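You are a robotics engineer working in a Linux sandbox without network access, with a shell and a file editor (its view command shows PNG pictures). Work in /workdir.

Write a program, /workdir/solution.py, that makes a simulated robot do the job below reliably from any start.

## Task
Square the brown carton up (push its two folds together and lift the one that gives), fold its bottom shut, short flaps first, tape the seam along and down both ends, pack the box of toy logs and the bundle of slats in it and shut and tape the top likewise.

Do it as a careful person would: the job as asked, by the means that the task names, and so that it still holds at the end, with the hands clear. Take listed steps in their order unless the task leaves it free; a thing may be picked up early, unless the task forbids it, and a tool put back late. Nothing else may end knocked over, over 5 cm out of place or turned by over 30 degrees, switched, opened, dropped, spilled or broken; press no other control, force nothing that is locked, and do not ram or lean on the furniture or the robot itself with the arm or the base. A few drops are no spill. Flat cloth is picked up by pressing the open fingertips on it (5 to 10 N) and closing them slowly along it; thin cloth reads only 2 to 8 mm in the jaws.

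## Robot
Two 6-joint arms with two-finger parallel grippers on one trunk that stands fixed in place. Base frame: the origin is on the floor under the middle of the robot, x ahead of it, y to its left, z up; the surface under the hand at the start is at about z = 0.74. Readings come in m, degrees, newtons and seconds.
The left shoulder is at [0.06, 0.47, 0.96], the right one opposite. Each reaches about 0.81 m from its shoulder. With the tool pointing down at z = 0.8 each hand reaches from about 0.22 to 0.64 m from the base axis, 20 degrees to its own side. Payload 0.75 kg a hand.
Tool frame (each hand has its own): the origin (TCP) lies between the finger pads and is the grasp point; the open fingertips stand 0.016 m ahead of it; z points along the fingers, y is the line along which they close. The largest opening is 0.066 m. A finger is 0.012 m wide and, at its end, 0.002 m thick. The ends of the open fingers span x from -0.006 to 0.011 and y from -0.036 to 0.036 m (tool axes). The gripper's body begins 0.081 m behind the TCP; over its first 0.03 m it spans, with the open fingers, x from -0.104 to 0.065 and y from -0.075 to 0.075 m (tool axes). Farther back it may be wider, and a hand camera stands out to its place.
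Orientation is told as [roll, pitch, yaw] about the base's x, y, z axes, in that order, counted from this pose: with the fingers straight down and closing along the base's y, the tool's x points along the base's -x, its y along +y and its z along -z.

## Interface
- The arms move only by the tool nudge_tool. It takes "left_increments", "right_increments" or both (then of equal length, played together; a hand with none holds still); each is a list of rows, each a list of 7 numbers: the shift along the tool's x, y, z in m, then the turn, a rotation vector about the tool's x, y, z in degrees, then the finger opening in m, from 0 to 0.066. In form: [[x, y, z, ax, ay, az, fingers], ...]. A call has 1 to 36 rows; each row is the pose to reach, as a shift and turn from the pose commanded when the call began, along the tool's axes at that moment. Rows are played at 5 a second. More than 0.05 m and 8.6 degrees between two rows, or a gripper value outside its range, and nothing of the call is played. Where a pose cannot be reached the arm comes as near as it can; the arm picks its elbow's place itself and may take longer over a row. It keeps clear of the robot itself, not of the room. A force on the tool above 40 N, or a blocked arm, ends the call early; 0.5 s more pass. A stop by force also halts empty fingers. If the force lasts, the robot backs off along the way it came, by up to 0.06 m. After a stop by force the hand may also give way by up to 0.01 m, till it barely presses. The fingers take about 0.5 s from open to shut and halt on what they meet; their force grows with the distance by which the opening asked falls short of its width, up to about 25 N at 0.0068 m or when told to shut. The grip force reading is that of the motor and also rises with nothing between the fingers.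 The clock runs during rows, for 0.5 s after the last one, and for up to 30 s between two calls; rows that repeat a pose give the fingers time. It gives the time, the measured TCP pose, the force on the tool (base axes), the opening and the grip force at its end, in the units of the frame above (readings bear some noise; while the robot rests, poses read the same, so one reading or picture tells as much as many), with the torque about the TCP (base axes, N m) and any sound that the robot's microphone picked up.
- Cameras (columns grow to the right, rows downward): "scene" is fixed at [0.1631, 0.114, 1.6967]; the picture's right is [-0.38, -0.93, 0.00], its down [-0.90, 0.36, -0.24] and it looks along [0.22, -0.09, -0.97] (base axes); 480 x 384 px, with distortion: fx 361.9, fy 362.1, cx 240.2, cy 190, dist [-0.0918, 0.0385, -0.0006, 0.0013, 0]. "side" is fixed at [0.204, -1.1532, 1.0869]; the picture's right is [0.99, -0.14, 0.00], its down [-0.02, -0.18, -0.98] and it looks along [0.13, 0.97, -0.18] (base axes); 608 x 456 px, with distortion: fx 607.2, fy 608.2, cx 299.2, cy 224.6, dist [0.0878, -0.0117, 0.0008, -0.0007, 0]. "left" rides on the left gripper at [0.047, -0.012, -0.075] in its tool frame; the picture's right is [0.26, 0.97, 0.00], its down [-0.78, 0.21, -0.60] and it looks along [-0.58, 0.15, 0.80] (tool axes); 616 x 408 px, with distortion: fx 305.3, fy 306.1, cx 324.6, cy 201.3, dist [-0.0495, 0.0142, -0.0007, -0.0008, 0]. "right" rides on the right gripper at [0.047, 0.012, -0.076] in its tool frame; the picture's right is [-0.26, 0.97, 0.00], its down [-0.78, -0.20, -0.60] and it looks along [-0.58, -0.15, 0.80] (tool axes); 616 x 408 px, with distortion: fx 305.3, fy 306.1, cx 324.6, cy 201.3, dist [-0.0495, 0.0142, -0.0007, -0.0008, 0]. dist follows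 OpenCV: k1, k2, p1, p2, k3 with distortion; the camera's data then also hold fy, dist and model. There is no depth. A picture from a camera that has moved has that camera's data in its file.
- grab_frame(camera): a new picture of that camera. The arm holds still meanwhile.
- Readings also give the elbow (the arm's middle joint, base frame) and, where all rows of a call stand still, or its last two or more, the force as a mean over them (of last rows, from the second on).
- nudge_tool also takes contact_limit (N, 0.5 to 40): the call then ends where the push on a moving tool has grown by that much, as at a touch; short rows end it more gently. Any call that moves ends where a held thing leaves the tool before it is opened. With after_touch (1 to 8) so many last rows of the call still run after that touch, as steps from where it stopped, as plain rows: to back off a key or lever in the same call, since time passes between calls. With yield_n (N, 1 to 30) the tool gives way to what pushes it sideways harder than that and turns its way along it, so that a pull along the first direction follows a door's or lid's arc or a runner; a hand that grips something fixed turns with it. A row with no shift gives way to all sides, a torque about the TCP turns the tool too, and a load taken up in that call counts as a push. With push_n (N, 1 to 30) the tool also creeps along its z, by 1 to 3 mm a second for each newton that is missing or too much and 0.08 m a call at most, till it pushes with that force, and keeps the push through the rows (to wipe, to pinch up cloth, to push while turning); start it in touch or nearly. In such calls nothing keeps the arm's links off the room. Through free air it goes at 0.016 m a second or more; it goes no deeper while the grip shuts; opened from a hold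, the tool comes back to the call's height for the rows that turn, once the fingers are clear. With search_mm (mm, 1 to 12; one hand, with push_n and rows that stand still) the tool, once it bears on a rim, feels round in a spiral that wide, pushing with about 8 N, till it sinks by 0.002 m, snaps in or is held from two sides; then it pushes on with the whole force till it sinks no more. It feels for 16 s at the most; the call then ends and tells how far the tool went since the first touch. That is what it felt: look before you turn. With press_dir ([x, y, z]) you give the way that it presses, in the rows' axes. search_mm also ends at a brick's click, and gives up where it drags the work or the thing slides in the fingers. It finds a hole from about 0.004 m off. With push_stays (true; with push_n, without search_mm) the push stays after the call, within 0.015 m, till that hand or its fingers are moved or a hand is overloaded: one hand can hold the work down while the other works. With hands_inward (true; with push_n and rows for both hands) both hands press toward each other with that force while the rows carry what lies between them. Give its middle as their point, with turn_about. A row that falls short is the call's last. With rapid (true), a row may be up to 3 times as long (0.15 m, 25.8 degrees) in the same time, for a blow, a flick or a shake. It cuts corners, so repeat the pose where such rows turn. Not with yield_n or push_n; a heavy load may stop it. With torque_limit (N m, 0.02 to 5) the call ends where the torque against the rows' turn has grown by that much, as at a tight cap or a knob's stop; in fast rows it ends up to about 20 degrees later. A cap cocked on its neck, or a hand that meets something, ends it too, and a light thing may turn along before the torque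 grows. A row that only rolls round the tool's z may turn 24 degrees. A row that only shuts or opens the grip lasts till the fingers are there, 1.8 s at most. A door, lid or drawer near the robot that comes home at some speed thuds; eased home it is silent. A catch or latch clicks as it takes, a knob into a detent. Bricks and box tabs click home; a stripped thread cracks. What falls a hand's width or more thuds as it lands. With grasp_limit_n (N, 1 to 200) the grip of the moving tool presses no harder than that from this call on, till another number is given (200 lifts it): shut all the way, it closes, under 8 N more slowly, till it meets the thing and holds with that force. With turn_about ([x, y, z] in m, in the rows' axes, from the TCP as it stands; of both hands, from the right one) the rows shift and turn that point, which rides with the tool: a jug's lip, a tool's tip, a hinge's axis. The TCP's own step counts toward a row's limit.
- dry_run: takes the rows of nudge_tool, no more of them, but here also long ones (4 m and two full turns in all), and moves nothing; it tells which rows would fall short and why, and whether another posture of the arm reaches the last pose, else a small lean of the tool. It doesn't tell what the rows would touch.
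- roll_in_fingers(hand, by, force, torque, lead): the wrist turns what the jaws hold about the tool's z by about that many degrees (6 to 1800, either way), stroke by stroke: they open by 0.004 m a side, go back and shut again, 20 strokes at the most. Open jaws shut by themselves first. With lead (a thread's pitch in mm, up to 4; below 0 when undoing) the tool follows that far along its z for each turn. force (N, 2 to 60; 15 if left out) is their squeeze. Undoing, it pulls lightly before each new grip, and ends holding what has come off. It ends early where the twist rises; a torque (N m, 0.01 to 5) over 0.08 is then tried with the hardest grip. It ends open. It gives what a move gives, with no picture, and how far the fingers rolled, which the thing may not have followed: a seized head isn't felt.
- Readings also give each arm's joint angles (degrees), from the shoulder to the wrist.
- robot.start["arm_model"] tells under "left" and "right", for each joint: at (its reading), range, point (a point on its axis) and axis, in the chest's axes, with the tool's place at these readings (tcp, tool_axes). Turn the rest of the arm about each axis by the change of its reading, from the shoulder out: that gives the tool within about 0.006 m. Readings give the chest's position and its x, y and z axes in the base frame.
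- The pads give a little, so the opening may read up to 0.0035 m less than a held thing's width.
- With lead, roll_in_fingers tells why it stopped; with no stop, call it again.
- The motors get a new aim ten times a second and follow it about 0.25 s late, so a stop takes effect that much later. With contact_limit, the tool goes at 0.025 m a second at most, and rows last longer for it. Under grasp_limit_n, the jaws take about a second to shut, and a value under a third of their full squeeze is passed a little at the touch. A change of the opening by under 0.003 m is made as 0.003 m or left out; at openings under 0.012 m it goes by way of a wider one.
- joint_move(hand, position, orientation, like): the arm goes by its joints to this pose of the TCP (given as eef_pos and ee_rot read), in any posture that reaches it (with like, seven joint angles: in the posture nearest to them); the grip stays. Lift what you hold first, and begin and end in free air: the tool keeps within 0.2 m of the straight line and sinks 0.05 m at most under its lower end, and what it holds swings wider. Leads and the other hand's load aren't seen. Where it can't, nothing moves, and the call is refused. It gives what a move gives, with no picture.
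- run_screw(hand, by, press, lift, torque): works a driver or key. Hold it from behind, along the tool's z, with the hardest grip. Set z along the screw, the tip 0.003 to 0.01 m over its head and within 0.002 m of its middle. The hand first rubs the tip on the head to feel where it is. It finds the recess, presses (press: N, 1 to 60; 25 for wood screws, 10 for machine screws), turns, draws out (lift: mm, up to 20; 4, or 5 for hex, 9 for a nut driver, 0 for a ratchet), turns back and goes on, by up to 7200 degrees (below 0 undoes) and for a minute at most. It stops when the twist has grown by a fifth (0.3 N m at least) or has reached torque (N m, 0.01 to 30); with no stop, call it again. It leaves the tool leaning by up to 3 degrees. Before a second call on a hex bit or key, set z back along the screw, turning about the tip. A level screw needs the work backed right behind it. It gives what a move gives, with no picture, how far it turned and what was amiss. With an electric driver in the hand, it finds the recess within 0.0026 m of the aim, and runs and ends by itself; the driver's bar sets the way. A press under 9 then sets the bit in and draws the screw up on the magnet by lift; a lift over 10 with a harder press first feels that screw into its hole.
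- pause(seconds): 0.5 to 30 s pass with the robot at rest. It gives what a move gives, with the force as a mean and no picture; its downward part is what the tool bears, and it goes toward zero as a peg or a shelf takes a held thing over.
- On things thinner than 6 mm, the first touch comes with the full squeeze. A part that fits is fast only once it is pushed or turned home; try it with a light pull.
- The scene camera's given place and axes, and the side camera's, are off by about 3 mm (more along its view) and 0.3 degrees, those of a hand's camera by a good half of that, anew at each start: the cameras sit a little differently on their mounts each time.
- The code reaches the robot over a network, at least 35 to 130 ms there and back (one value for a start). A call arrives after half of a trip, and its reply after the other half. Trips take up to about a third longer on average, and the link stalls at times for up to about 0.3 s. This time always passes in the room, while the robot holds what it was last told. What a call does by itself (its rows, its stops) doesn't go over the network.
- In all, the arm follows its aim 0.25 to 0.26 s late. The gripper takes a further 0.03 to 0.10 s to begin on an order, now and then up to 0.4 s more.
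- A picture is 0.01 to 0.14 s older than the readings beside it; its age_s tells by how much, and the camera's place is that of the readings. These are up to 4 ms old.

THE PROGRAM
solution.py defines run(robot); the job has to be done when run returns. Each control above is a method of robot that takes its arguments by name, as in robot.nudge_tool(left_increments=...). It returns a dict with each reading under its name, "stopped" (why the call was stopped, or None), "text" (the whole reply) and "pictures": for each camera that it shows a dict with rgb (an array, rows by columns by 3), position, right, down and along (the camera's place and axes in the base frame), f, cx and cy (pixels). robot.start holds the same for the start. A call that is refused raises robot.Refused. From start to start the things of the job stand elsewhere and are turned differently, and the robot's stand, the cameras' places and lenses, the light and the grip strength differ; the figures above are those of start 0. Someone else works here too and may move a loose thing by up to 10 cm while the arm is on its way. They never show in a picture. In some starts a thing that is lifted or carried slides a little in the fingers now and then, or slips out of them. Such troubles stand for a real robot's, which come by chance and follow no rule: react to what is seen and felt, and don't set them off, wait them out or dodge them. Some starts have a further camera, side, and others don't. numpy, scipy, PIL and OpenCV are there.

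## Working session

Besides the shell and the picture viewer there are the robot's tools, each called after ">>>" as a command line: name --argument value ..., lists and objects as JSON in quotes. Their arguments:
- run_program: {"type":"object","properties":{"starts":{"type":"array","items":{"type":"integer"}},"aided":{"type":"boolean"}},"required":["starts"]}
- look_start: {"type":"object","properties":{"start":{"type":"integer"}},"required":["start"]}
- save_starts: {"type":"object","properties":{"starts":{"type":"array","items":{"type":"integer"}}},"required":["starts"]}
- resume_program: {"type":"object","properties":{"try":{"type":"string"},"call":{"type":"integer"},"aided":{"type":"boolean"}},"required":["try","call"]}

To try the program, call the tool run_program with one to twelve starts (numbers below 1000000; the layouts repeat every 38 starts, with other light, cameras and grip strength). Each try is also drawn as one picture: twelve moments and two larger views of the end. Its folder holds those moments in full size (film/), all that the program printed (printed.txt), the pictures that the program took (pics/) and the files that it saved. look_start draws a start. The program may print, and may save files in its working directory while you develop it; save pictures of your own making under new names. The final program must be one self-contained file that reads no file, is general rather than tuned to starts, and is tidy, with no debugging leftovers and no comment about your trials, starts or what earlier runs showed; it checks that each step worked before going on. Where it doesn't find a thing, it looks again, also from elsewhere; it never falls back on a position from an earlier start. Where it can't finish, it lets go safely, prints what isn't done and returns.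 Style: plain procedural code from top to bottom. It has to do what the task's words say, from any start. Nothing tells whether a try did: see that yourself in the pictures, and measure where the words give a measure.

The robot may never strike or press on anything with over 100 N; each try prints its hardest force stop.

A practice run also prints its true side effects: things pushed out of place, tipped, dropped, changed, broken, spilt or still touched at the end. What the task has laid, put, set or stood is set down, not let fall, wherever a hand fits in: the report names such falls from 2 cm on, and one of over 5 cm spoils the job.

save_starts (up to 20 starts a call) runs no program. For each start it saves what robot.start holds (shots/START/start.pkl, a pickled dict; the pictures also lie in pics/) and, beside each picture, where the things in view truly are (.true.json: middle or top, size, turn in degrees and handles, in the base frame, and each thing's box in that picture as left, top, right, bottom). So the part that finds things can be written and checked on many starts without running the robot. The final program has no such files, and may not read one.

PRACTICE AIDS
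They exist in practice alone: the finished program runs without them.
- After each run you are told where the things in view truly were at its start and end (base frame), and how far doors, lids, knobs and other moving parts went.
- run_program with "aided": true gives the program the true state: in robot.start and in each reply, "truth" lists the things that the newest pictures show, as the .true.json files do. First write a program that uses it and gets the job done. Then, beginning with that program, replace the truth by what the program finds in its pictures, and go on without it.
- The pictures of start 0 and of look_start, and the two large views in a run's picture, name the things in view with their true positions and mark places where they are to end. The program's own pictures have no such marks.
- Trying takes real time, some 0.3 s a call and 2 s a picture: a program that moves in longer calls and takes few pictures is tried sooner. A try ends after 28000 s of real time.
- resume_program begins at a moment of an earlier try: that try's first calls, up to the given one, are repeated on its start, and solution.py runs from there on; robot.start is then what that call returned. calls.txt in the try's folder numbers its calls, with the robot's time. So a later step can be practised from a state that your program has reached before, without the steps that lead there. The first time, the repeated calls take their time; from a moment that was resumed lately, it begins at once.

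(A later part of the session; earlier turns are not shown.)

```bash
cd /workdir && sed -n 1160,1500p solution.py
```

```text
            continue
        S["gun_home"], path = S["gun_home"] or gun, gun_path(gun, GUN_GRIP, (0, -7))
        roll_aloft(*path)
        try:
            move(right=path[1], step=0.014)
            lower("right", path[2])
            move(right=[(None, None, 0.0)] * 4)
            if holds("right", GUN_WIDTH):
                S["gun"], S["load"]["right"] = GUN_HANGING, GUN_GRIP[1].T @ (GUN_MIDDLE - GUN_GRIP[0])
                move(right=[path[1], path[0], shifted(path[0], UP * 0.1)], step=0.014)
        except Unfinished as trouble:
            print(f"Trouble with the tape gun: {trouble}")
        if holds("right", GUN_WIDTH):
            return
        S["load"]["right"] = None
        move(right=[(None, None, OPEN)] * 3 + [shifted(S["cmd"]["right"], UP * 0.04), path[0]], step=0.014)
        swing_to("right", S["goal"]["right"])
    raise Unfinished("the tape gun can't be picked up")


def note_grip():
    """Sees from outside how the gun sits in the fingers; tells whether it sits well enough to tape with."""
    def grip(along, aside, deep, pivot, pry):
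        return GUN_HANGING[0] + [along, aside, deep], turn(Y, pivot) @ turn(UP, -pry) @ GUN_HANGING[1]

    def build(*values):
        point, axes = grip(*values)
        axes = S["at"]["right"][1] @ axes.T
        return placed([*GUN_PARTS, ("card", drum(*ROLLER[:2] * 1000, 13, (-24, 24)))], S["at"]["right"][0] - axes @ point, axes)
    if not holds("right", GUN_WIDTH):
        raise Unfinished("the tape gun is no longer held")
    slip = fit([look("scene"), look("left")], build, [(0, 0, 0, pivot, 0) for pivot in (0, -8, 8)],
               [0.005, 0.002, 0.003, 3, 2], [0.008, 0.002, 0.003, 5, 1])
    S["gun"] = grip(*slip)
    return np.all(np.abs(slip) < [0.018, 0.01, 0.013, 10, 10])


def lay_gun_down():
    """Puts the gun back where it lay; held level, it hangs with its handle against the palm."""
    path = gun_path(S["gun_home"], (S["gun"][0], GUN_HANGING[1]))
    roll_aloft(shifted(path[0], UP * 0.1), *path)
    move(right=path[:2], step=0.016)
    lower("right", path[2])
    S["load"]["right"], S["gun"] = None, GUN_HANGING
    move(right=[(None, None, OPEN)] * 3 + path[1::-1], step=0.016)
    roll_aloft(LOOKOUTS[0]["right"])


def side_hold(lid, height):
    return at(spot(lid, 35, 56, height), aim(lid[1] + 132, 50), TIP_BACK, 0.0)


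def at_end(lid, end, along, height):
    """The row for the roller at the right (-1) or left (1) end wall, the gun as level as the table or the robot's deck allows."""
    z = lid[0][2] + height / 1000 - TABLE
    if end < 0:
        return -along, height, -np.interp(z, [0.054, 0.085], [56, 64]), 0, 0
    return along, height, np.interp(z, [0.054, 0.09], [71, 79]), 14, 10


def taping_path(lid):
    rows = [(-175, 60, -25), at_end(lid, -1, 145, -38), at_end(lid, -1, 104, -5), (-100, 22, -10), (100, 0, -10),
            at_end(lid, 1, 130, -8), at_end(lid, 1, 104, -38)]
    return [gun_pose(lid, *row) for row in rows]


def can_tape(lid, spare):
    """Whether the right arm gets along the seam without stretching so far that it gives way."""
    path = taping_path(lid)
    return reaches("right", path, spare) and min(inverse("right", *pose, np.zeros(6))[2] for pose in path) > 31 + 3.5 * spare


def roll_tape(lid, *rows, step=0.005):
    """Takes the gun through rows as for gun_pose; tells in mm how far along and how high its roller has got."""
    move(right=[gun_pose(lid, *row) for row in rows], step=step, swing=3)
    if S["width"]["right"] < GUN_WIDTH - 0.005:
        raise Unfinished("the tape gun is no longer held")
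    point = where("right", S["gun"][1].T @ (ROLLER - S["gun"][0])) - lid[0]
    return 1000 * np.array([point @ level(lid[1]), point[2]])


def tape_end(lid, end, heights):
    """Presses the tape onto an end wall at these heights, each time till it takes or the gun begins to give way."""
    wall = 126
    for height in heights:
        roll_tape(lid, at_end(lid, end, wall + 2, height))
        width, rips = S["width"]["right"], S["rips"]
        for along in np.arange(wall - 5, 92, -2.5):
            wall, risen = roll_tape(lid, at_end(lid, end, along, height)) * [end, 1] - [0, height]
            if S["rips"] > rips or wall - along > 11.5 or risen > 5 or S["width"]["right"] > width + 0.0005:
                break
        roll_tape(lid, at_end(lid, end, wall + 2, height))
    return wall


def tape_seam(lid):
    """Lays tape up the right end, along the seam and down the left end, and cuts it there."""
    roll_aloft(*taping_path(lid))
    if not note_grip():
        raise Unfinished("the tape gun has slid in the fingers")
    roll_tape(lid, (-160, 10, -40), at_end(lid, -1, 145, -38), step=0.015)
    rips = S["rips"]
    wall = tape_end(lid, -1, (-37, -21, -2))
    roll_tape(lid, (-wall - 2, 20, -55), (-112, 24, -30))
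    for along in (-101, -94, -87, -80):
        got, height = roll_tape(lid, (along - 8, 24, -10), (along, 20, -10), (along, -1, -10, 0, 0, -3))
        if height > 6 and got > along - 3.5 and roll_tape(lid, (along + 25, -2, -10, 0, 0, -5))[0] > along + 15:
            break
    else:
        raise Unfinished("the roller finds no hold on the flaps")
    if roll_tape(lid, (-5, -2, -10, 0, 0, -5))[0] < -17:
        raise Unfinished("the roller has got stuck")
    if S["rips"] == rips:
        raise Unfinished("no tape is coming off the roll")
    move(left=[from_end("left", lid, 60, 0, 30), from_end("left", lid, 80, 30, 40, 0), side_hold(lid, 40)], step=0.012, swing=5)
    move(left=side_hold(lid, -20), step=0.006)
    roll_tape(lid, (97, -2, -10, 0, 0, -6))
    roll_tape(lid, (108, 16, -5), (126, 12, 5), (130, 0, 30), at_end(lid, 1, 130, -8))
    wall = tape_end(lid, 1, (-11, -23, -35))
    roll_tape(lid, (wall, -38, 45), (wall - 8, -41, 28))
    roll_tape(lid, (135, -38, 22), (140, 50, 15), step=0.01)
    move(right=[gun_pose(lid, 60, 80, 0), gun_pose(lid, -170, 90, -20)], step=0.025)
    note_grip()
    move(left=[side_hold(lid, 40), from_end("left", lid, 170, 0, 120, 66, 50)], step=0.02)


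def is_taped(lid, depth):
    """Whether tape runs along the whole seam and that many mm down both ends, as seen from close by."""
    views = list(survey())
    for h in HANDS:
        poses = (from_end(h, lid, along, 0, 10, 66, dip) for along, dip in ((215, 62), (200, 72), (185, 80), (175, 62), (165, 45)))
        path = first_reachable(h, ([shifted(pose, UP * 0.08), pose] for pose in poses), 2)
        jump(h, *path)
        move(**{h: path[1]})
        views.append(look(h))
        move(**{h: path[0]})
        if tape_contrast(views[-1], lid, [(-110 * SIDE[h], -down) for down in range(8, depth, 6)]).min() < 0.2:
            return False
    return taped_share(views, lid) > 0.95


def close_side(top):
    """Folds the upper flaps shut, the short ones first, and tapes their seam."""
    box = seek_carton(top)
    lid = raised(box, TABLE + top / 1000)
    if looks_shut(survey()[2], lid) and is_taped(lid, 33 if S["strips"].count(top) < 3 else 15):
        return True
    if apart(box, S["work"], 0.02, 8) or box.wall < 76 or not (can_tape(lid, 3) and reaches("right", folding_path("right", lid), 3)):
        return slide(box, S["work"], top)
    note_thing(GUN, seek(GUN, find_thing, GUN))
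    if box.flaps[:2].min() < 30:
        fold_short_flaps(lid, FOLD_DEPTH[top])
        fold_long_flaps(lid, FOLD_DEPTH[top])
    else:
        hold_flaps(lid)
    jump("right", LOOKOUTS[0]["right"])
    views = [look("scene"), look("right")]
    lid = raised(find_carton(views, top) or box, lid[0][2] + 0.002)
    if not looks_shut(views[1], lid):
        raise Unfinished("the long flaps aren't down")
    if not can_tape(lid, 1):
        raise Unfinished("the carton has drifted out of the tape gun's reach")
    take_gun()
    tape_seam(lid)
    S["strips"].append(top)
    lay_gun_down()


def put_gun_back():
    """Makes sure that the tape gun lies where it was taken from."""
    if S["gun_home"] and apart(note_thing(GUN, seek(GUN, find_thing, GUN)), S["gun_home"], 0.03, 15):
        take_gun()
        return lay_gun_down()
    S["gun_home"] = None
    return True


def splay_flaps():
    """Bends the two long flaps outwards, so that a hand fits between them."""
    def pose(h, angle, radius=56, newtons=0):
        sin, cos = np.sin(np.radians(angle)), np.cos(np.radians(angle))
        return (*from_end(h, lid, 0, -SIDE[h] * (72 + radius * sin - 5 * cos), radius * cos + 4 * sin, 0, 56, TIP_END),
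                -SIDE[h] * newtons * level(lid[1] - 90))
    box = seek_carton(UPRIGHT)
    if box.flaps[:2].max() < -8:
        return True
    if apart(box, S["packing"], 0.03, 12):
        return slide(box, S["packing"], UPRIGHT)
    lid = raised(box, TABLE + UPRIGHT / 1000)
    get_ready(lambda h: [from_end(h, lid, 150, -SIDE[h] * 50, 150, 0, 56), pose(h, -20, 110), pose(h, 45)])
    both(lambda h: [from_end(h, lid, 0, -SIDE[h] * 50, z, 0, 56, TIP_END) for z in (110, 54)], step=0.015)
    both(lambda h: [pose(h, 0), *(pose(h, angle, 56, 4) for angle in (15, 30, 47))], step=0.005)
    both(lambda h: [pose(h, angle) for angle in (25, -5)], step=0.01)
    both(lambda h: [from_end(h, lid, along, -SIDE[h] * 60, z, 0, 56, TIP_END) for along, z in ((0, 110), (190, 160))], step=0.02)


def picking_path(name, thing, way_in):
    """The left hand's poses above one of the goods, in front of it and on it, or None where it can't get there."""
    options = []
    for heading in (thing[1], thing[1] + 180):
        hold = at(raised(thing, TABLE + SIZES[name][2] - 0.014)[0] + level(heading) * 0.004, aim(heading, 59), TIP_END)
        above = shifted(hold, UP * 0.18 - 0.05 * unit(hold[0] - shoulder("left")))
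        path = [above, shifted(hold, -0.11 * hold[1][:, 2]), hold, shifted(hold, UP * 0.05), above]
        room = clearance(hand_points(path), name)
        if room > 0 and reaches("left", path + way_in):
            options.append((gap(hold, way_in[-1])[1] - 4000 * min(room, 0.02), path))
    return min(options, key=lambda option: option[0])[1] if options else None


def drag_goods(name, thing, way_in):
    """Draws one of the goods over the table with a fingertip, to where the left hand can take it."""
    def pose(point, height, newtons=0):
        return pressing(at(point + UP * height, aim(heading_of(point - shoulder("left")) - 18, 47), TIP_END, 0.0), newtons)

    def merit(goal):
        outline = np.array([spot(goal, along * SIZES[name][0], 0, -10) for along in range(-500, 501, 100)])
        free = clearance(outline, name) > SIZES[name][1] / 2 + 0.005
        return 2 * free + (picking_path(name, goal, way_in) is not None) - np.linalg.norm(goal[0] - top[0])
    top = raised(thing, TABLE + SIZES[name][2])
    goals = [(np.array([x, y, top[0][2]]), thing[1]) for x in (0.36, 0.41, 0.46, 0.51) for y in (0.13, 0.17)]
    way = max((goal for goal in goals if apart(goal, top, 0.03, 90)), key=merit)[0] - top[0]
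    start = top[0] - 0.007 * unit(way)
    end = start + unit(way) * min(np.linalg.norm(way), 0.12)
    above = pose(start - 0.05 * unit(start - shoulder("left")), 0.16)
    jump("left", above, pose(start, 0), pose(end, 0))
    move(left=pose(start, 0.02), step=0.02)
    move(left=[pose(start, 0, 5), pose(end, 0, 5)], step=0.006)
    move(left=pose(end, 0.2), step=0.02)


def pack(name, floor):
    """Takes one of the goods from the table and sets it down in the carton, on what lies there that many mm high."""
    box = seek_carton(UPRIGHT)
    if seen_inside(survey(), box, name):
        S["packed"].append(name)
        S["things"].pop(name)
        return True
    if apart(box, S["packing"], 0.03, 12):
        return slide(box, S["packing"], UPRIGHT)
    rest = floor + SIZES[name][2] * 1000 - 14
    way_in = [from_end("left", box, along, 0, z, 0, 59, TIP_END) for along, z in
              ((110, 215), (30, 205), (-24, 140), (-24, rest + 25), (-24, rest))]
    S["things"]["carton"] = [(spot(box, 0, 0, height), turn(UP, box[1]), np.array(size))
                             for height, size in ((82, (0.22, 0.15, 0.164)), (145, (0.21, 0.185, 0.035)))]
    goods = {key: note_thing(key, seek(key, find_thing, key)) for key in SIZES if key not in S["packed"]}
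    path = picking_path(name, goods[name], way_in)
    if path is None:
        return drag_goods(name, goods[name], way_in)
    jump("left", (*path[0], OPEN), *path, *way_in)
    move(left=path[1])
    seen = find_thing([look("left"), look("scene")], name)
    if seen is None or apart(seen, goods[name], 0.015, 8):
        raise Unfinished(f"the {name} has been moved")
    path = picking_path(name, seen, way_in) or path
    move(left=between(path[1], path[2], 0.6), step=0.02)
    move(left=path[2], step=0.008)
    move(left=[(*path[2], 0.0)] * 4)
    width = S["width"]["left"]
    S["way_back"] = path[::-1][:3]
    if width < SIZES[name][2] - 0.005:
        raise Unfinished(f"the fingers have missed the {name}")
    move(left=[*path[3:], *way_in[:2]], step=0.02, swing=6)
    if not holds("left", width):
        raise Unfinished(f"the {name} has slipped")
    move(left=way_in[2:4], step=0.012, swing=3)
    move(left=shifted(way_in[-1], -UP * 0.003), step=0.006)
    S["way_back"], loose = None, min(width + 0.017, OPEN)
    move(left=[(*way_in[-1][:2], loose)] * 3 + [(*pose[:2], loose) for pose in way_in[-2::-1]], step=0.016, swing=4)


def get_bearings():
    """Calibrates arms and cameras and chooses the places for taping and packing, as near as the table's edge allows."""
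    calibrate()
    note_casts(survey())
    far = ramp(table_front(survey()), 0.265, 0.3)
    S.update(work=partway(*TAPING_PLACES, far), packing=partway(*PACKING_PLACES, far), gun=GUN_HANGING, gun_home=None, strips=[],
             misses=0, alarms=0)
    return True


def lift_clear(h):
    """Draws a hand back and up, as far as the arm allows."""
    p, axes = S["cmd"][h]
    back = (p - 0.015 * axes[:, 2] * [1, 1, 0] + 0.015 * UP, axes)
    for height, pull in ((1.06, 0), (1.06, 0.05), (1.0, 0.05), (1.0, 0.1), (0.95, 0.1)):
        up = shifted(back, UP * max(height - back[0][2], 0) + pull * unit((shoulder(h) - p) * [1, 1, 0]))
        if follow(h, S["goal"][h], [S["cmd"][h], back, up]) is not None:
            return move(**{h: [back, up]}, step=0.015)


def let_go():
    """After a trouble: puts back what the hands hold and takes them clear of the work."""
    for h in HANDS[::-1]:
        lift_clear(h)
    if S["load"]["right"] is not None and S["width"]["right"] > 0.01:
        jump("left", LOOKOUTS[0]["left"])
        lay_gun_down()
    if S["way_back"] and S["width"]["left"] > 0.01:
        jump("left", *S["way_back"])
        move(left=[*S["way_back"], *[(None, None, OPEN)] * 3, *S["way_back"][::-1]], step=0.012)
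    S["load"]["right"] = S["way_back"] = None


def achieve(step, *args):
    """Repeats a step, which looks first and then acts, until it finds that there is nothing left to do."""
    for _ in range(12):
        try:
            if step(*args):
                return True
        except (Unfinished, S["robot"].Refused) as trouble:
            print(f"Trouble: {trouble}")
            for _ in range(3):
                try:
                    let_go()
                    break
                except (Unfinished, S["robot"].Refused) as trouble:
                    print(f"Trouble while letting go: {trouble}")
    return False


STEPS = (("calibrating", get_bearings),
         ("squaring the carton up", square_up),
         ("shutting and taping its bottom", close_side, INVERTED),
         ("putting the tape gun down", put_gun_back),
         ("turning the carton over", turn_over),
         ("spreading its top flaps", splay_flaps),
         ("packing the toy logs", pack, LOGS, 8),
         ("packing the slats", pack, SLATS, 50),
         ("shutting and taping its top", close_side, UPRIGHT),
         ("putting the tape gun back", put_gun_back))


def run(robot):
    begin(robot)
    for k, (_, step, *args) in enumerate(STEPS):
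        if not achieve(step, *args):
            print("Not done:", ", ".join(words for words, *_ in STEPS[k:]))
            return
    print("The carton is packed, shut and taped.")
```

>>> run_program --starts '[67,68,69,71,72,73,74,75,76,77,78,79]'

```text
start 67: the program ran to its end; ended at 772 s after 417 calls; force stops 0; side effects: none; picture: runs/106_start67/film.png
truly, at the start (base frame, m): brown carton middle [0.397, 0.015, 0.742], turned -63.0 degrees; box of toy logs middle [0.479, 0.252, 0.761], turned -80.0 degrees; brown carton inside top [0.361, -0.003, 0.813], turned -63.0 degrees; bundle of slats middle [0.576, 0.104, 0.755], turned -83.0 degrees; brown carton back bottom flap middle [0.387, -0.147, 0.751], turned to 0.0 degrees (shut 90.0, open 0.0); brown carton front bottom flap middle [0.324, -0.022, 0.742], turned to 0.0 degrees (shut 90.0, open 0.0); brown carton right bottom flap middle [0.406, -0.176, 0.744], turned to -0.0 degrees (shut 90.0, open 0.0); brown carton back wall middle [0.459, -0.11, 0.751], turned to 178.0 degrees (shut 90.0, open 0.0); brown carton left bottom flap middle [0.312, 0.011, 0.748], turned to 0.0 degrees (shut 90.0, open 0.0); brown carton right wall middle [0.475, -0.142, 0.744], turned to 2.0 degrees (shut 90.0, open 0.0); brown carton left wall middle [0.381, 0.046, 0.748], turned to 2.0 degrees (shut 90.0, open 0.0); brown carton back top flap middle [0.532, -0.074, 0.751], turned to 0.0 degrees (shut 90.0, open 0.0); brown carton left top flap middle [0.45, 0.081, 0.748], turned to 0.0 degrees (shut 90.0, open 0.0); brown carton front top flap middle [0.469, 0.051, 0.742], turned to 0.0 degrees (shut 90.0, open 0.0); brown carton right top flap middle [0.544, -0.107, 0.744], turned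 to -0.0 degrees (shut 90.0, open 0.0); red tape gun middle [0.449, -0.348, 0.769], turned -2.0 degrees
truly, at the end (base frame, m): brown carton middle [0.408, -0.103, 0.787], turned -44.0 degrees; box of toy logs middle [0.373, -0.169, 0.768], turned -44.0 degrees; brown carton inside top [0.359, -0.155, 0.748], turned -44.0 degrees; bundle of slats middle [0.371, -0.168, 0.804], turned -44.0 degrees; brown carton right top flap middle [0.41, -0.202, 0.829], turned to 89.8 degrees (shut 90.0, open 0.0); red tape gun middle [0.448, -0.348, 0.769], turned -3.0 degrees; brown carton right wall middle [0.435, -0.227, 0.787], turned to 91.4 degrees (shut 90.0, open 0.0); brown carton back top flap middle [0.331, -0.178, 0.833], turned to 89.9 degrees (shut 90.0, open 0.0); brown carton front top flap middle [0.384, -0.129, 0.833], turned to 90.2 degrees (shut 90.0, open 0.0); brown carton back wall middle [0.306, -0.204, 0.787], turned to 88.6 degrees (shut 90.0, open 0.0)
truly, parts that move: brown carton back bottom flap turns from 90 (shut) to 0 (open) degrees: 0 at the start, 0 to 90.3 on the way, 90 at the end; brown carton front bottom flap turns from 90 (shut) to 0 (open) degrees: 0 at the start, 0 to 90.4 on the way, 90 at the end; brown carton right bottom flap turns from 90 (shut) to 0 (open) degrees: -0 at the start, -0 to 114.9 on the way, 89.7 at the end; brown carton back wall turns from 90 (shut) to 0 (open) degrees: 178 at the start, 45 to 178 on the way, 88.6 at the end; brown carton left bottom flap turns from 90 (shut) to 0 (open) degrees: 0 at the start, 0 to 123.6 on the way, 89.7 at the end; brown carton right wall turns from 90 (shut) to 0 (open) degrees: 2 at the start, 2 to 135.1 on the way, 91.4 at the end; brown carton left wall turns from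 90 (shut) to 0 (open) degrees: 2 at the start, 2 to 135 on the way, 91.4 at the end; brown carton back top flap turns from 90 (shut) to 0 (open) degrees: 0 at the start, -38.8 to 90.4 on the way, 89.9 at the end
The carton is packed, shut and taped.

start 68: the program ran to its end; ended at 766 s after 410 calls; force stops 0; side effects: none; picture: runs/106_start68/film.png
truly, at the start (base frame, m): brown carton middle [0.47, -0.003, 0.742], turned -104.0 degrees; box of toy logs middle [0.34, 0.246, 0.761], turned -84.0 degrees; brown carton inside top [0.432, 0.007, 0.813], turned -104.0 degrees; bundle of slats middle [0.508, 0.219, 0.755], turned 123.0 degrees; brown carton left bottom flap middle [0.404, 0.05, 0.748], turned to 0.0 degrees (shut 90.0, open 0.0); brown carton back bottom flap middle [0.357, -0.119, 0.751], turned to 0.0 degrees (shut 90.0, open 0.0); brown carton front bottom flap middle [0.391, 0.017, 0.742], turned to 0.0 degrees (shut 90.0, open 0.0); brown carton right bottom flap middle [0.352, -0.154, 0.744], turned to -0.0 degrees (shut 90.0, open 0.0); brown carton left wall middle [0.479, 0.031, 0.748], turned to 2.0 degrees (shut 90.0, open 0.0); brown carton back wall middle [0.436, -0.139, 0.751], turned to 178.0 degrees (shut 90.0, open 0.0); brown carton right wall middle [0.427, -0.173, 0.744], turned to 2.0 degrees (shut 90.0, open 0.0); brown carton left top flap middle [0.554, 0.012, 0.748], turned to 0.0 degrees (shut 90.0, open 0.0); brown carton back top flap middle [0.515, -0.159, 0.751], turned to 0.0 degrees (shut 90.0, open 0.0); brown carton front top flap middle [0.549, -0.023, 0.742], turned to 0.0 degrees (shut 90.0, open 0.0); brown carton right top flap middle [0.502, -0.192, 0.744], turned to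 -0.0 degrees (shut 90.0, open 0.0)
truly, at the end (base frame, m): brown carton middle [0.412, -0.099, 0.787], turned -44.0 degrees; box of toy logs middle [0.373, -0.163, 0.768], turned -45.0 degrees; brown carton inside top [0.362, -0.151, 0.748], turned -44.0 degrees; bundle of slats middle [0.37, -0.165, 0.804], turned 136.0 degrees; brown carton right top flap middle [0.412, -0.199, 0.829], turned to 89.9 degrees (shut 90.0, open 0.0); red tape gun middle [0.429, -0.351, 0.769], turned 1.0 degrees; brown carton right wall middle [0.437, -0.224, 0.787], turned to 91.1 degrees (shut 90.0, open 0.0); brown carton back top flap middle [0.334, -0.174, 0.833], turned to 90.0 degrees (shut 90.0, open 0.0); brown carton front top flap middle [0.387, -0.125, 0.833], turned to 90.3 degrees (shut 90.0, open 0.0); brown carton back wall middle [0.31, -0.2, 0.787], turned to 88.9 degrees (shut 90.0, open 0.0)
truly, parts that move: brown carton left bottom flap turns from 90 (shut) to 0 (open) degrees: 0 at the start, 0 to 125.4 on the way, 89.7 at the end; brown carton back bottom flap turns from 90 (shut) to 0 (open) degrees: 0 at the start, 0 to 90.3 on the way, 90 at the end; brown carton front bottom flap turns from 90 (shut) to 0 (open) degrees: 0 at the start, 0 to 90.4 on the way, 90 at the end; brown carton right bottom flap turns from 90 (shut) to 0 (open) degrees: -0 at the start, -0 to 116.3 on the way, 89.7 at the end; brown carton left wall turns from 90 (shut) to 0 (open) degrees: 2 at the start, 2 to 135.1 on the way, 91.1 at the end; brown carton back wall turns from 90 (shut) to 0 (open) degrees: 178 at the start, 45 to 178 on the way, 88.9 at the end; brown carton right wall turns from 90 (shut) to 0 (open) degrees: 2 at the start, 2 to 135.1 on the way,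 91.1 at the end; brown carton left top flap turns from 90 (shut) to 0 (open) degrees: 0 at the start, 0 to 96.8 on the way, 89.9 at the end
The carton is packed, shut and taped.

start 69: the program ran to its end; ended at 276 s after 172 calls; force stops 0; side effects: none; picture: runs/106_start69/film.png
truly, at the start (base frame, m): brown carton middle [0.437, -0.06, 0.742], turned -90.0 degrees; box of toy logs middle [0.367, 0.13, 0.761], turned 0.0 degrees; brown carton inside top [0.397, -0.06, 0.813], turned -90.0 degrees; bundle of slats middle [0.522, 0.156, 0.755], turned 6.0 degrees; brown carton back bottom flap middle [0.356, -0.2, 0.751], turned to 0.0 degrees (shut 90.0, open 0.0); brown carton back wall middle [0.437, -0.2, 0.751], turned to 178.0 degrees (shut 90.0, open 0.0); brown carton right bottom flap middle [0.36, -0.235, 0.744], turned to -0.0 degrees (shut 90.0, open 0.0); brown carton front bottom flap middle [0.356, -0.06, 0.742], turned to 0.0 degrees (shut 90.0, open 0.0); brown carton left bottom flap middle [0.36, -0.025, 0.748], turned to 0.0 degrees (shut 90.0, open 0.0); brown carton back top flap middle [0.518, -0.2, 0.751], turned to 0.0 degrees (shut 90.0, open 0.0); brown carton left wall middle [0.437, -0.025, 0.748], turned to 2.0 degrees (shut 90.0, open 0.0); brown carton front top flap middle [0.518, -0.06, 0.742], turned to 0.0 degrees (shut 90.0, open 0.0); brown carton left top flap middle [0.514, -0.025, 0.748], turned to 0.0 degrees (shut 90.0, open 0.0); red tape gun middle [0.456, -0.415, 0.769], turned 0.0 degrees; carton leaflet middle [0.741, -0.13, 0.873], turned -90.0 degrees
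truly, at the end (base frame, m): brown carton middle [0.484, 0.014, 0.742], turned -99.0 degrees; box of toy logs middle [0.367, 0.158, 0.761], turned 15.0 degrees; brown carton inside top [0.445, 0.021, 0.813], turned -99.0 degrees; bundle of slats middle [0.522, 0.156, 0.755], turned 6.0 degrees; brown carton left wall middle [0.496, 0.089, 0.807], turned to 63.4 degrees (shut 90.0, open 0.0); brown carton left top flap middle [0.572, 0.077, 0.807], turned to 0.0 degrees (shut 90.0, open 0.0); brown carton left bottom flap middle [0.419, 0.1, 0.807], turned to 1.5 degrees (shut 90.0, open 0.0); brown carton back wall middle [0.474, -0.047, 0.871], turned to 116.6 degrees (shut 90.0, open 0.0); brown carton back bottom flap middle [0.394, -0.034, 0.871], turned to 0.1 degrees (shut 90.0, open 0.0); brown carton back top flap middle [0.554, -0.06, 0.871], turned to 0.1 degrees (shut 90.0, open 0.0); brown carton front bottom flap middle [0.404, 0.027, 0.742], turned to 0.4 degrees (shut 90.0, open 0.0); brown carton front top flap middle [0.564, 0.002, 0.742], turned to 0.1 degrees (shut 90.0, open 0.0); brown carton right wall middle [0.462, -0.122, 0.806], turned to 63.4 degrees (shut 90.0, open 0.0); brown carton right bottom flap middle [0.386, -0.109, 0.805], turned to 0.2 degrees (shut 90.0, open 0.0); brown carton right top flap middle [0.539, -0.134, 0.805], turned to -0.0 degrees (shut 90.0, open 0.0); red tape gun middle [0.456, -0.415, 0.769], turned 0.0 degrees
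truly, parts that move: brown carton back bottom flap turns from 90 (shut) to 0 (open) degrees: 0 at the start, 0 to 0.1 on the way, 0.1 at the end; brown carton back wall turns from 90 (shut) to 0 (open) degrees: 178 at the start, 77.5 to 178 on the way, 116.6 at the end; brown carton right bottom flap turns from 90 (shut) to 0 (open) degrees: -0 at the start, -0 to 0.2 on the way, 0.2 at the end; brown carton front bottom flap turns from 90 (shut) to 0 (open) degrees: 0 at the start, 0 to 0.5 on the way, 0.4 at the end; brown carton left bottom flap turns from 90 (shut) to 0 (open) degrees: 0 at the start, 0 to 1.9 on the way, 1.5 at the end; brown carton back top flap turns from 90 (shut) to 0 (open) degrees: 0 at the start, 0 to 0.1 on the way, 0.1 at the end; brown carton left wall turns from 90 (shut) to 0 (open) degrees: 2 at the start, 2 to 102.5 on the way, 63.4 at the end; brown carton front top flap turns from 90 (shut) to 0 (open) degrees: 0 at the start, 0 to 0.2 on the way, 0.1 at the end
Trouble: a fingertip has ridden over its fold
Trouble: a fingertip has ridden over its fold
Trouble: the right hand can't reach [ 0.457 -0.168  0.985] and go on from there
Trouble: the right hand can't reach [ 0.458 -0.168  0.985] and go on from there
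Trouble: the right hand can't reach [ 0.457 -0.168  0.984] and go on from there
Trouble: the right hand can't reach [ 0.457 -0.168  0.985] and go on from there
Trouble: the right hand can't reach [ 0.458 -0.168  0.984] and go on from there
Trouble: the right hand can't reach [ 0.458 -0.168  0.984] and go on from there
Trouble: the right hand can't reach [ 0.457 -0.168  0.985] and go on from there
Trouble: the right hand can't reach [ 0.458 -0.168  0.985] and go on from there
Not done: squaring the carton up, shutting and taping its bottom, putting the tape gun down, turning the carton over, spreading its top flaps, packing the toy logs, packing the slats, shutting and taping its top, putting the tape gun back

start 71: the program ran to its end; ended at 804 s after 436 calls; force stops 0; side effects: none; picture: runs/106_start71/film.png
truly, at the start (base frame, m): box of toy logs middle [0.444, 0.103, 0.761], turned 157.0 degrees; brown carton inside top [0.385, -0.08, 0.813], turned -111.0 degrees; bundle of slats middle [0.643, 0.16, 0.755], turned 32.0 degrees; packing scale tare button middle [0.285, 0.741, 0.899], slid to -0.0 (shut 0.0, open 0.002); packing scale middle [0.23, 0.827, 0.889], turned 0.0 degrees; brown carton back bottom flap middle [0.296, -0.195, 0.751], turned to 0.0 degrees (shut 90.0, open 0.0); brown carton front bottom flap middle [0.346, -0.065, 0.742], turned to 0.0 degrees (shut 90.0, open 0.0); brown carton left bottom flap middle [0.362, -0.034, 0.748], turned to 0.0 degrees (shut 90.0, open 0.0); brown carton right bottom flap middle [0.286, -0.23, 0.744], turned to -0.0 degrees (shut 90.0, open 0.0); brown carton back wall middle [0.371, -0.225, 0.751], turned to 178.0 degrees (shut 90.0, open 0.0); brown carton left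 wall middle [0.434, -0.061, 0.748], turned to 2.0 degrees (shut 90.0, open 0.0); brown carton back top flap middle [0.447, -0.254, 0.751], turned to 0.0 degrees (shut 90.0, open 0.0); brown carton left top flap middle [0.507, -0.089, 0.748], turned to 0.0 degrees (shut 90.0, open 0.0); brown carton front top flap middle [0.498, -0.124, 0.742], turned to 0.0 degrees (shut 90.0, open 0.0)
truly, at the end (base frame, m): brown carton middle [0.422, -0.098, 0.787], turned -50.0 degrees; box of toy logs middle [0.379, -0.159, 0.768], turned 130.0 degrees; brown carton inside top [0.367, -0.144, 0.748], turned -50.0 degrees; bundle of slats middle [0.379, -0.158, 0.805], turned -50.0 degrees; brown carton right top flap middle [0.414, -0.202, 0.829], turned to 89.9 degrees (shut 90.0, open 0.0); red tape gun middle [0.438, -0.434, 0.769], turned -6.0 degrees; brown carton right wall middle [0.438, -0.228, 0.787], turned to 87.3 degrees (shut 90.0, open 0.0); brown carton back top flap middle [0.344, -0.172, 0.833], turned to 89.9 degrees (shut 90.0, open 0.0); brown carton front top flap middle [0.395, -0.121, 0.833], turned to 90.2 degrees (shut 90.0, open 0.0); brown carton back wall middle [0.317, -0.195, 0.787], turned to 92.7 degrees (shut 90.0, open 0.0)
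truly, parts that move: packing scale tare button slides from 0 (shut) to 2 (open) mm: -0 at the start, -0 to -0 on the way, -0 at the end; brown carton back bottom flap turns from 90 (shut) to 0 (open) degrees: 0 at the start, 0 to 90.3 on the way, 90 at the end; brown carton front bottom flap turns from 90 (shut) to 0 (open) degrees: 0 at the start, 0 to 90.3 on the way, 90 at the end; brown carton left bottom flap turns from 90 (shut) to 0 (open) degrees: 0 at the start, 0 to 125.8 on the way, 89.7 at the end; brown carton right bottom flap turns from 90 (shut) to 0 (open) degrees: -0 at the start, -0 to 115.4 on the way, 89.7 at the end; brown carton back wall turns from 90 (shut) to 0 (open) degrees: 178 at the start, 45 to 178 on the way, 92.7 at the end; brown carton left wall turns from 90 (shut) to 0 (open) degrees: 2 at the start, 2 to 135.1 on the way, 87.3 at the end; brown carton back top flap turns from 90 (shut) to 0 (open) degrees: 0 at the start, -39.8 to 90.4 on the way, 89.9 at the end
The carton is packed, shut and taped.

start 72: the program ran to its end; ended at 847 s after 473 calls; force stops 0; side effects: none; picture: runs/106_start72/film.png
truly, at the start (base frame, m): brown carton middle [0.448, -0.068, 0.742], turned -91.0 degrees; box of toy logs middle [0.335, 0.148, 0.761], turned 7.0 degrees; brown carton inside top [0.409, -0.067, 0.813], turned -91.0 degrees; bundle of slats middle [0.499, 0.132, 0.755], turned 35.0 degrees; packing scale tare button middle [0.285, 0.741, 0.899], slid to -0.0 (shut 0.0, open 0.002); packing scale middle [0.23, 0.827, 0.889], turned 0.0 degrees; brown carton back bottom flap middle [0.364, -0.206, 0.751], turned to 0.0 degrees (shut 90.0, open 0.0); brown carton front bottom flap middle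 [0.367, -0.066, 0.742], turned to 0.0 degrees (shut 90.0, open 0.0); brown carton left bottom flap middle [0.372, -0.031, 0.748], turned to 0.0 degrees (shut 90.0, open 0.0); brown carton back wall middle [0.446, -0.208, 0.751], turned to 178.0 degrees (shut 90.0, open 0.0); brown carton left wall middle [0.449, -0.033, 0.748], turned to 2.0 degrees (shut 90.0, open 0.0); brown carton back top flap middle [0.527, -0.209, 0.751], turned to 0.0 degrees (shut 90.0, open 0.0); brown carton front top flap middle [0.53, -0.07, 0.742], turned to 0.0 degrees (shut 90.0, open 0.0); brown carton left top flap middle [0.526, -0.034, 0.748], turned to 0.0 degrees (shut 90.0, open 0.0)
truly, at the end (base frame, m): brown carton middle [0.403, -0.1, 0.787], turned -44.0 degrees; box of toy logs middle [0.362, -0.162, 0.768], turned -44.0 degrees; brown carton inside top [0.353, -0.151, 0.748], turned -44.0 degrees; bundle of slats middle [0.364, -0.163, 0.804], turned 136.0 degrees; brown carton right top flap middle [0.403, -0.199, 0.829], turned to 89.9 degrees (shut 90.0, open 0.0); red tape gun middle [0.451, -0.46, 0.769], turned -7.0 degrees; brown carton right wall middle [0.428, -0.225, 0.787], turned to 91.1 degrees (shut 90.0, open 0.0); brown carton back top flap middle [0.325, -0.175, 0.833], turned to 89.9 degrees (shut 90.0, open 0.0); brown carton front top flap middle [0.378, -0.125, 0.833], turned to 90.3 degrees (shut 90.0, open 0.0); brown carton back wall middle [0.3, -0.2, 0.787], turned to 88.9 degrees (shut 90.0, open 0.0)
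truly, parts that move: packing scale tare button slides from 0 (shut) to 2 (open) mm: -0 at the start, -0 to -0 on the way, -0 at the end; brown carton back bottom flap turns from 90 (shut) to 0 (open) degrees: 0 at the start, 0 to 90.3 on the way, 90 at the end; brown carton front bottom flap turns from 90 (shut) to 0 (open) degrees: 0 at the start, 0 to 90.4 on the way, 90 at the end; brown carton left bottom flap turns from 90 (shut) to 0 (open) degrees: 0 at the start, 0 to 125.9 on the way, 89.7 at the end; brown carton back wall turns from 90 (shut) to 0 (open) degrees: 178 at the start, 45 to 178 on the way, 88.9 at the end; brown carton left wall turns from 90 (shut) to 0 (open) degrees: 2 at the start, 2 to 135 on the way, 91.1 at the end; brown carton back top flap turns from 90 (shut) to 0 (open) degrees: 0 at the start, -39.6 to 90.4 on the way, 89.9 at the end; brown carton front top flap turns from 90 (shut) to 0 (open) degrees: 0 at the start, -38.1 to 90.3 on the way, 90.3 at the end
Trouble: a fingertip has ridden over its fold
The carton is packed, shut and taped.

start 73: the program ran to its end; ended at 774 s after 421 calls; force stops 0; side effects: none; picture: runs/106_start73/film.png
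truly, at the start (base frame, m): box of toy logs middle [0.415, 0.152, 0.761], turned -59.0 degrees; brown carton inside top [0.377, -0.086, 0.813], turned -85.0 degrees; bundle of slats middle [0.637, 0.129, 0.755], turned 51.0 degrees; packing scale tare button middle [0.285, 0.741, 0.899], slid to -0.0 (shut 0.0, open 0.002); packing scale middle [0.23, 0.827, 0.889], turned 0.0 degrees; brown carton left bottom flap middle [0.336, -0.054, 0.748], turned to 0.0 degrees (shut 90.0, open 0.0); brown carton front bottom flap middle [0.335, -0.09, 0.742], turned to 0.0 degrees (shut 90.0, open 0.0); brown carton back bottom flap middle [0.348, -0.229, 0.751], turned to 0.0 degrees (shut 90.0, open 0.0); brown carton left wall middle [0.413, -0.048, 0.748], turned to 2.0 degrees (shut 90.0, open 0.0); brown carton back wall middle [0.429, -0.222, 0.751], turned to 178.0 degrees (shut 90.0, open 0.0); brown carton right bottom flap middle [0.355, -0.264, 0.744], turned to -0.0 degrees (shut 90.0, open 0.0); brown carton left top flap middle [0.491, -0.041, 0.748], turned to 0.0 degrees (shut 90.0, open 0.0); brown carton front top flap middle [0.498, -0.076, 0.742], turned to 0.0 degrees (shut 90.0, open 0.0); brown carton back top flap middle [0.51, -0.215, 0.751], turned to 0.0 degrees (shut 90.0, open 0.0); top right small parts cabinet drawer middle [0.315, 1.152, 0.993], slid to 0.0 (shut 0.0, open 0.125); red tape gun middle [0.456, -0.425, 0.769], turned 1.0 degrees
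truly, at the end (base frame, m): brown carton middle [0.41, -0.1, 0.787], turned -46.0 degrees; box of toy logs middle [0.369, -0.163, 0.768], turned -46.0 degrees; brown carton inside top [0.358, -0.149, 0.748], turned -46.0 degrees; bundle of slats middle [0.371, -0.166, 0.804], turned 134.0 degrees; brown carton right top flap middle [0.407, -0.2, 0.829], turned to 89.9 degrees (shut 90.0, open 0.0); red tape gun middle [0.465, -0.446, 0.769], turned -5.0 degrees; brown carton right wall middle [0.431, -0.226, 0.787], turned to 90.5 degrees (shut 90.0, open 0.0); brown carton back top flap middle [0.331, -0.173, 0.833], turned to 89.9 degrees (shut 90.0, open 0.0); brown carton front top flap middle [0.384, -0.124, 0.833], turned to 90.2 degrees (shut 90.0, open 0.0); brown carton back wall middle [0.305, -0.198, 0.787], turned to 89.5 degrees (shut 90.0, open 0.0)
truly, parts that move: packing scale tare button slides from 0 (shut) to 2 (open) mm: -0 at the start, -0 to -0 on the way, -0 at the end; brown carton left bottom flap turns from 90 (shut) to 0 (open) degrees: 0 at the start, 0 to 125.3 on the way, 89.7 at the end; brown carton front bottom flap turns from 90 (shut) to 0 (open) degrees: 0 at the start, 0 to 90.4 on the way, 90 at the end; brown carton back bottom flap turns from 90 (shut) to 0 (open) degrees: 0 at the start, 0 to 90.3 on the way, 90 at the end; brown carton left wall turns from 90 (shut) to 0 (open) degrees: 2 at the start, 2 to 135.1 on the way, 90.5 at the end; brown carton back wall turns from 90 (shut) to 0 (open) degrees: 178 at the start, 45 to 178 on the way, 89.5 at the end; brown carton right bottom flap turns from 90 (shut) to 0 (open) degrees: -0 at the start, -0 to 114.3 on the way, 89.7 at the end; brown carton left top flap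 turns from 90 (shut) to 0 (open) degrees: 0 at the start, 0 to 96.7 on the way, 89.9 at the end
The carton is packed, shut and taped.

start 74: the program ran to its end; ended at 1041 s after 603 calls; force stops 3, the hardest at 42 N; side effects: none; picture: runs/106_start74/film.png
truly, at the start (base frame, m): brown carton middle [0.437, 0.04, 0.742], turned -90.0 degrees; box of toy logs middle [0.388, 0.241, 0.761], turned -43.0 degrees; brown carton inside top [0.397, 0.04, 0.813], turned -90.0 degrees; bundle of slats middle [0.554, 0.267, 0.755], turned -27.0 degrees; brown carton back bottom flap middle [0.356, -0.1, 0.751], turned to 0.0 degrees (shut 90.0, open 0.0); brown carton right bottom flap middle [0.36, -0.135, 0.744], turned to -0.0 degrees (shut 90.0, open 0.0); brown carton back wall middle [0.437, -0.1, 0.751], turned to 178.0 degrees (shut 90.0, open 0.0); brown carton front bottom flap middle [0.356, 0.04, 0.742], turned to 0.0 degrees (shut 90.0, open 0.0); brown carton right wall middle [0.437, -0.135, 0.744], turned to 2.0 degrees (shut 90.0, open 0.0); brown carton left bottom flap middle [0.36, 0.075, 0.748], turned to 0.0 degrees (shut 90.0, open 0.0); brown carton left wall middle [0.437, 0.075, 0.748], turned to 2.0 degrees (shut 90.0, open 0.0); brown carton back top flap middle [0.518, -0.1, 0.751], turned to 0.0 degrees (shut 90.0, open 0.0); brown carton front top flap middle [0.518, 0.04, 0.742], turned to 0.0 degrees (shut 90.0, open 0.0); brown carton left top flap middle [0.514, 0.075, 0.748], turned to 0.0 degrees (shut 90.0, open 0.0); red tape gun middle [0.456, -0.315, 0.769], turned 0.0 degrees; carton leaflet middle [0.741, -0.03, 0.873], turned -90.0 degrees
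truly, at the end (base frame, m): brown carton middle [0.41, -0.093, 0.787], turned -44.0 degrees; box of toy logs middle [0.374, -0.16, 0.768], turned -45.0 degrees; brown carton inside top [0.36, -0.145, 0.748], turned -44.0 degrees; bundle of slats middle [0.374, -0.159, 0.804], turned -44.0 degrees; brown carton right top flap middle [0.411, -0.194, 0.829], turned to 89.9 degrees (shut 90.0, open 0.0); red tape gun middle [0.452, -0.311, 0.769], turned -1.0 degrees; brown carton right wall middle [0.436, -0.219, 0.787], turned to 90.1 degrees (shut 90.0, open 0.0); brown carton back top flap middle [0.334, -0.171, 0.833], turned to 89.9 degrees (shut 90.0, open 0.0); brown carton front top flap middle [0.385, -0.119, 0.833], turned to 90.2 degrees (shut 90.0, open 0.0); brown carton back wall middle [0.31, -0.196, 0.787], turned to 89.9 degrees (shut 90.0, open 0.0)
truly, parts that move: brown carton back bottom flap turns from 90 (shut) to 0 (open) degrees: 0 at the start, 0 to 90.3 on the way, 90 at the end; brown carton right bottom flap turns from 90 (shut) to 0 (open) degrees: -0 at the start, -0 to 115 on the way, 89.7 at the end; brown carton back wall turns from 90 (shut) to 0 (open) degrees: 178 at the start, 45 to 178 on the way, 89.9 at the end; brown carton front bottom flap turns from 90 (shut) to 0 (open) degrees: 0 at the start, 0 to 90.4 on the way, 90 at the end; brown carton right wall turns from 90 (shut) to 0 (open) degrees: 2 at the start, 2 to 135 on the way, 90.1 at the end; brown carton left bottom flap turns from 90 (shut) to 0 (open) degrees: 0 at the start, 0 to 121.5 on the way, 89.7 at the end; brown carton left wall turns from 90 (shut) to 0 (open) degrees: 2 at the start, 2 to 135 on the way, 90.1 at the end; brown carton back top flap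 turns from 90 (shut) to 0 (open) degrees: 0 at the start, -37.2 to 90.4 on the way, 89.9 at the end
Trouble with the tape gun: stopped in row 9 (right hand): the force on the tool passed its limit at 42 N (the readings are from after the stop); the commanded pose is now the measured one
Trouble with the tape gun: stopped in row 9 (right hand): the force on the tool passed its limit at 40 N (the readings are from after the stop); the commanded pose is now the measured one
Trouble: the roller finds no hold on the flaps
Trouble while letting go: stopped in row 1 (right hand): the held thing left the tool; the commanded pose is now the measured one
Trouble: stopped in row 7 (left hand): the held thing left the tool; the commanded pose is now the measured one
Trouble with the tape gun: stopped in row 1 (right hand): the force on the tool passed its limit at 40 N (the readings are from after the stop); the commanded pose is now the measured one
Trouble: the tape gun has slid in the fingers
The carton is packed, shut and taped.

start 75: the program ran to its end; ended at 867 s after 492 calls; force stops 0; side effects: none; picture: runs/106_start75/film.png
truly, at the start (base frame, m): brown carton middle [0.372, -0.069, 0.742], turned -91.0 degrees; box of toy logs middle [0.383, 0.118, 0.761], turned 106.0 degrees; brown carton inside top [0.332, -0.069, 0.813], turned -91.0 degrees; bundle of slats middle [0.518, 0.118, 0.755], turned 33.0 degrees; brown carton front bottom flap middle [0.291, -0.069, 0.742], turned to 0.0 degrees (shut 90.0, open 0.0); brown carton left bottom flap middle [0.295, -0.033, 0.748], turned to 0.0 degrees (shut 90.0, open 0.0); brown carton left wall middle [0.372, -0.034, 0.748], turned to 2.0 degrees (shut 90.0, open 0.0); brown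 carton back wall middle [0.37, -0.209, 0.751], turned to 178.0 degrees (shut 90.0, open 0.0); brown carton back bottom flap middle [0.289, -0.208, 0.751], turned to 0.0 degrees (shut 90.0, open 0.0); brown carton front top flap middle [0.453, -0.07, 0.742], turned to 0.0 degrees (shut 90.0, open 0.0); brown carton left top flap middle [0.45, -0.035, 0.748], turned to 0.0 degrees (shut 90.0, open 0.0); brown carton right bottom flap middle [0.293, -0.244, 0.744], turned to -0.0 degrees (shut 90.0, open 0.0); brown carton right wall middle [0.37, -0.245, 0.744], turned to 2.0 degrees (shut 90.0, open 0.0); brown carton back top flap middle [0.452, -0.21, 0.751], turned to 0.0 degrees (shut 90.0, open 0.0); brown carton right top flap middle [0.447, -0.245, 0.744], turned to -0.0 degrees (shut 90.0, open 0.0); red tape gun middle [0.456, -0.415, 0.769], turned 0.0 degrees
truly, at the end (base frame, m): brown carton middle [0.402, -0.101, 0.787], turned -44.0 degrees; box of toy logs middle [0.361, -0.162, 0.768], turned 137.0 degrees; brown carton inside top [0.352, -0.153, 0.748], turned -44.0 degrees; bundle of slats middle [0.362, -0.161, 0.804], turned -44.0 degrees; brown carton right top flap middle [0.403, -0.201, 0.829], turned to 89.8 degrees (shut 90.0, open 0.0); red tape gun middle [0.459, -0.417, 0.769], turned -4.0 degrees; brown carton right wall middle [0.428, -0.226, 0.787], turned to 91.0 degrees (shut 90.0, open 0.0); brown carton back top flap middle [0.325, -0.177, 0.833], turned to 89.9 degrees (shut 90.0, open 0.0); brown carton front top flap middle [0.377, -0.127, 0.833], turned to 90.2 degrees (shut 90.0, open 0.0); brown carton back wall middle [0.3, -0.203, 0.787], turned to 89.0 degrees (shut 90.0, open 0.0); brown carton right bottom flap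 middle [0.403, -0.201, 0.745], turned to 89.7 degrees (shut 90.0, open 0.0)
truly, parts that move: brown carton front bottom flap turns from 90 (shut) to 0 (open) degrees: 0 at the start, 0 to 90.4 on the way, 90 at the end; brown carton left bottom flap turns from 90 (shut) to 0 (open) degrees: 0 at the start, 0 to 125.9 on the way, 89.7 at the end; brown carton left wall turns from 90 (shut) to 0 (open) degrees: 2 at the start, 2 to 135.1 on the way, 91 at the end; brown carton back wall turns from 90 (shut) to 0 (open) degrees: 178 at the start, 45 to 178 on the way, 89 at the end; brown carton back bottom flap turns from 90 (shut) to 0 (open) degrees: 0 at the start, 0 to 90.3 on the way, 90 at the end; brown carton front top flap turns from 90 (shut) to 0 (open) degrees: 0 at the start, -38.9 to 90.3 on the way, 90.2 at the end; brown carton left top flap turns from 90 (shut) to 0 (open) degrees: 0 at the start, 0 to 96.7 on the way, 89.8 at the end; brown carton right bottom flap turns from 90 (shut) to 0 (open) degrees: -0 at the start, -0 to 121.4 on the way, 89.7 at the end
The carton is packed, shut and taped.

start 76: the program ran to its end; ended at 778 s after 436 calls; force stops 0; side effects: none; picture: runs/106_start76/film.png
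truly, at the start (base frame, m): brown carton middle [0.377, -0.025, 0.742], turned -85.0 degrees; box of toy logs middle [0.342, 0.185, 0.761], turned 74.0 degrees; brown carton inside top [0.338, -0.028, 0.813], turned -85.0 degrees; bundle of slats middle [0.563, 0.203, 0.755], turned 174.0 degrees; brown carton back wall middle [0.388, -0.165, 0.751], turned to 178.0 degrees (shut 90.0, open 0.0); brown carton front bottom flap middle [0.296, -0.032, 0.742], turned to 0.0 degrees (shut 90.0, open 0.0); brown carton back bottom flap middle [0.307, -0.171, 0.751], turned to 0.0 degrees (shut 90.0, open 0.0); brown carton left wall middle [0.374, 0.01, 0.748], turned to 2.0 degrees (shut 90.0, open 0.0); brown carton left bottom flap middle [0.297, 0.004, 0.748], turned to 0.0 degrees (shut 90.0, open 0.0); brown carton left top flap middle [0.451, 0.016, 0.748], turned to 0.0 degrees (shut 90.0, open 0.0); brown carton right wall middle [0.391, -0.2, 0.744], turned to 2.0 degrees (shut 90.0, open 0.0); brown carton right bottom flap middle [0.314, -0.206, 0.744], turned to -0.0 degrees (shut 90.0, open 0.0); brown carton front top flap middle [0.458, -0.019, 0.742], turned to 0.0 degrees (shut 90.0, open 0.0); brown carton back top flap middle [0.469, -0.158, 0.751], turned to 0.0 degrees (shut 90.0, open 0.0); brown carton right top flap middle [0.468, -0.194, 0.744], turned to -0.0 degrees (shut 90.0, open 0.0); carton leaflet middle [0.663, -0.061, 0.873], turned -84.0 degrees
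truly, at the end (base frame, m): brown carton middle [0.405, -0.106, 0.787], turned -42.0 degrees; box of toy logs middle [0.37, -0.173, 0.768], turned 138.0 degrees; brown carton inside top [0.357, -0.16, 0.748], turned -42.0 degrees; bundle of slats middle [0.368, -0.168, 0.804], turned 138.0 degrees; brown carton right top flap middle [0.409, -0.204, 0.829], turned to 89.9 degrees (shut 90.0, open 0.0); red tape gun middle [0.464, -0.409, 0.769], turned -5.0 degrees; brown carton right wall middle [0.434, -0.229, 0.787], turned to 92.4 degrees (shut 90.0, open 0.0); brown carton back top flap middle [0.328, -0.182, 0.833], turned to 89.9 degrees (shut 90.0, open 0.0); brown carton front top flap middle [0.381, -0.133, 0.833], turned to 90.2 degrees (shut 90.0, open 0.0); brown carton back wall middle [0.305, -0.209, 0.787], turned to 87.6 degrees (shut 90.0, open 0.0); brown carton right bottom flap middle [0.409, -0.204, 0.745], turned to 89.7 degrees (shut 90.0, open 0.0)
truly, parts that move: brown carton back wall turns from 90 (shut) to 0 (open) degrees: 178 at the start, 45 to 178 on the way, 87.6 at the end; brown carton front bottom flap turns from 90 (shut) to 0 (open) degrees: 0 at the start, 0 to 90.4 on the way, 90 at the end; brown carton back bottom flap turns from 90 (shut) to 0 (open) degrees: 0 at the start, 0 to 90.3 on the way, 90 at the end; brown carton left wall turns from 90 (shut) to 0 (open) degrees: 2 at the start, 2 to 135.1 on the way, 92.4 at the end; brown carton left bottom flap turns from 90 (shut) to 0 (open) degrees: 0 at the start, 0 to 124.6 on the way, 89.7 at the end; brown carton left top flap turns from 90 (shut) to 0 (open) degrees: 0 at the start, 0 to 96.7 on the way, 89.9 at the end; brown carton right wall turns from 90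 (shut) to 0 (open) degrees: 2 at the start, 2 to 135.1 on the way, 92.4 at the end; brown carton right bottom flap turns from 90 (shut) to 0 (open) degrees: -0 at the start, -0 to 119.5 on the way, 89.7 at the end
Trouble: a fingertip has slid off its fold
The carton is packed, shut and taped.

start 77: the program ran to its end; ended at 828 s after 416 calls; force stops 0; side effects: none; picture: runs/106_start77/film.png
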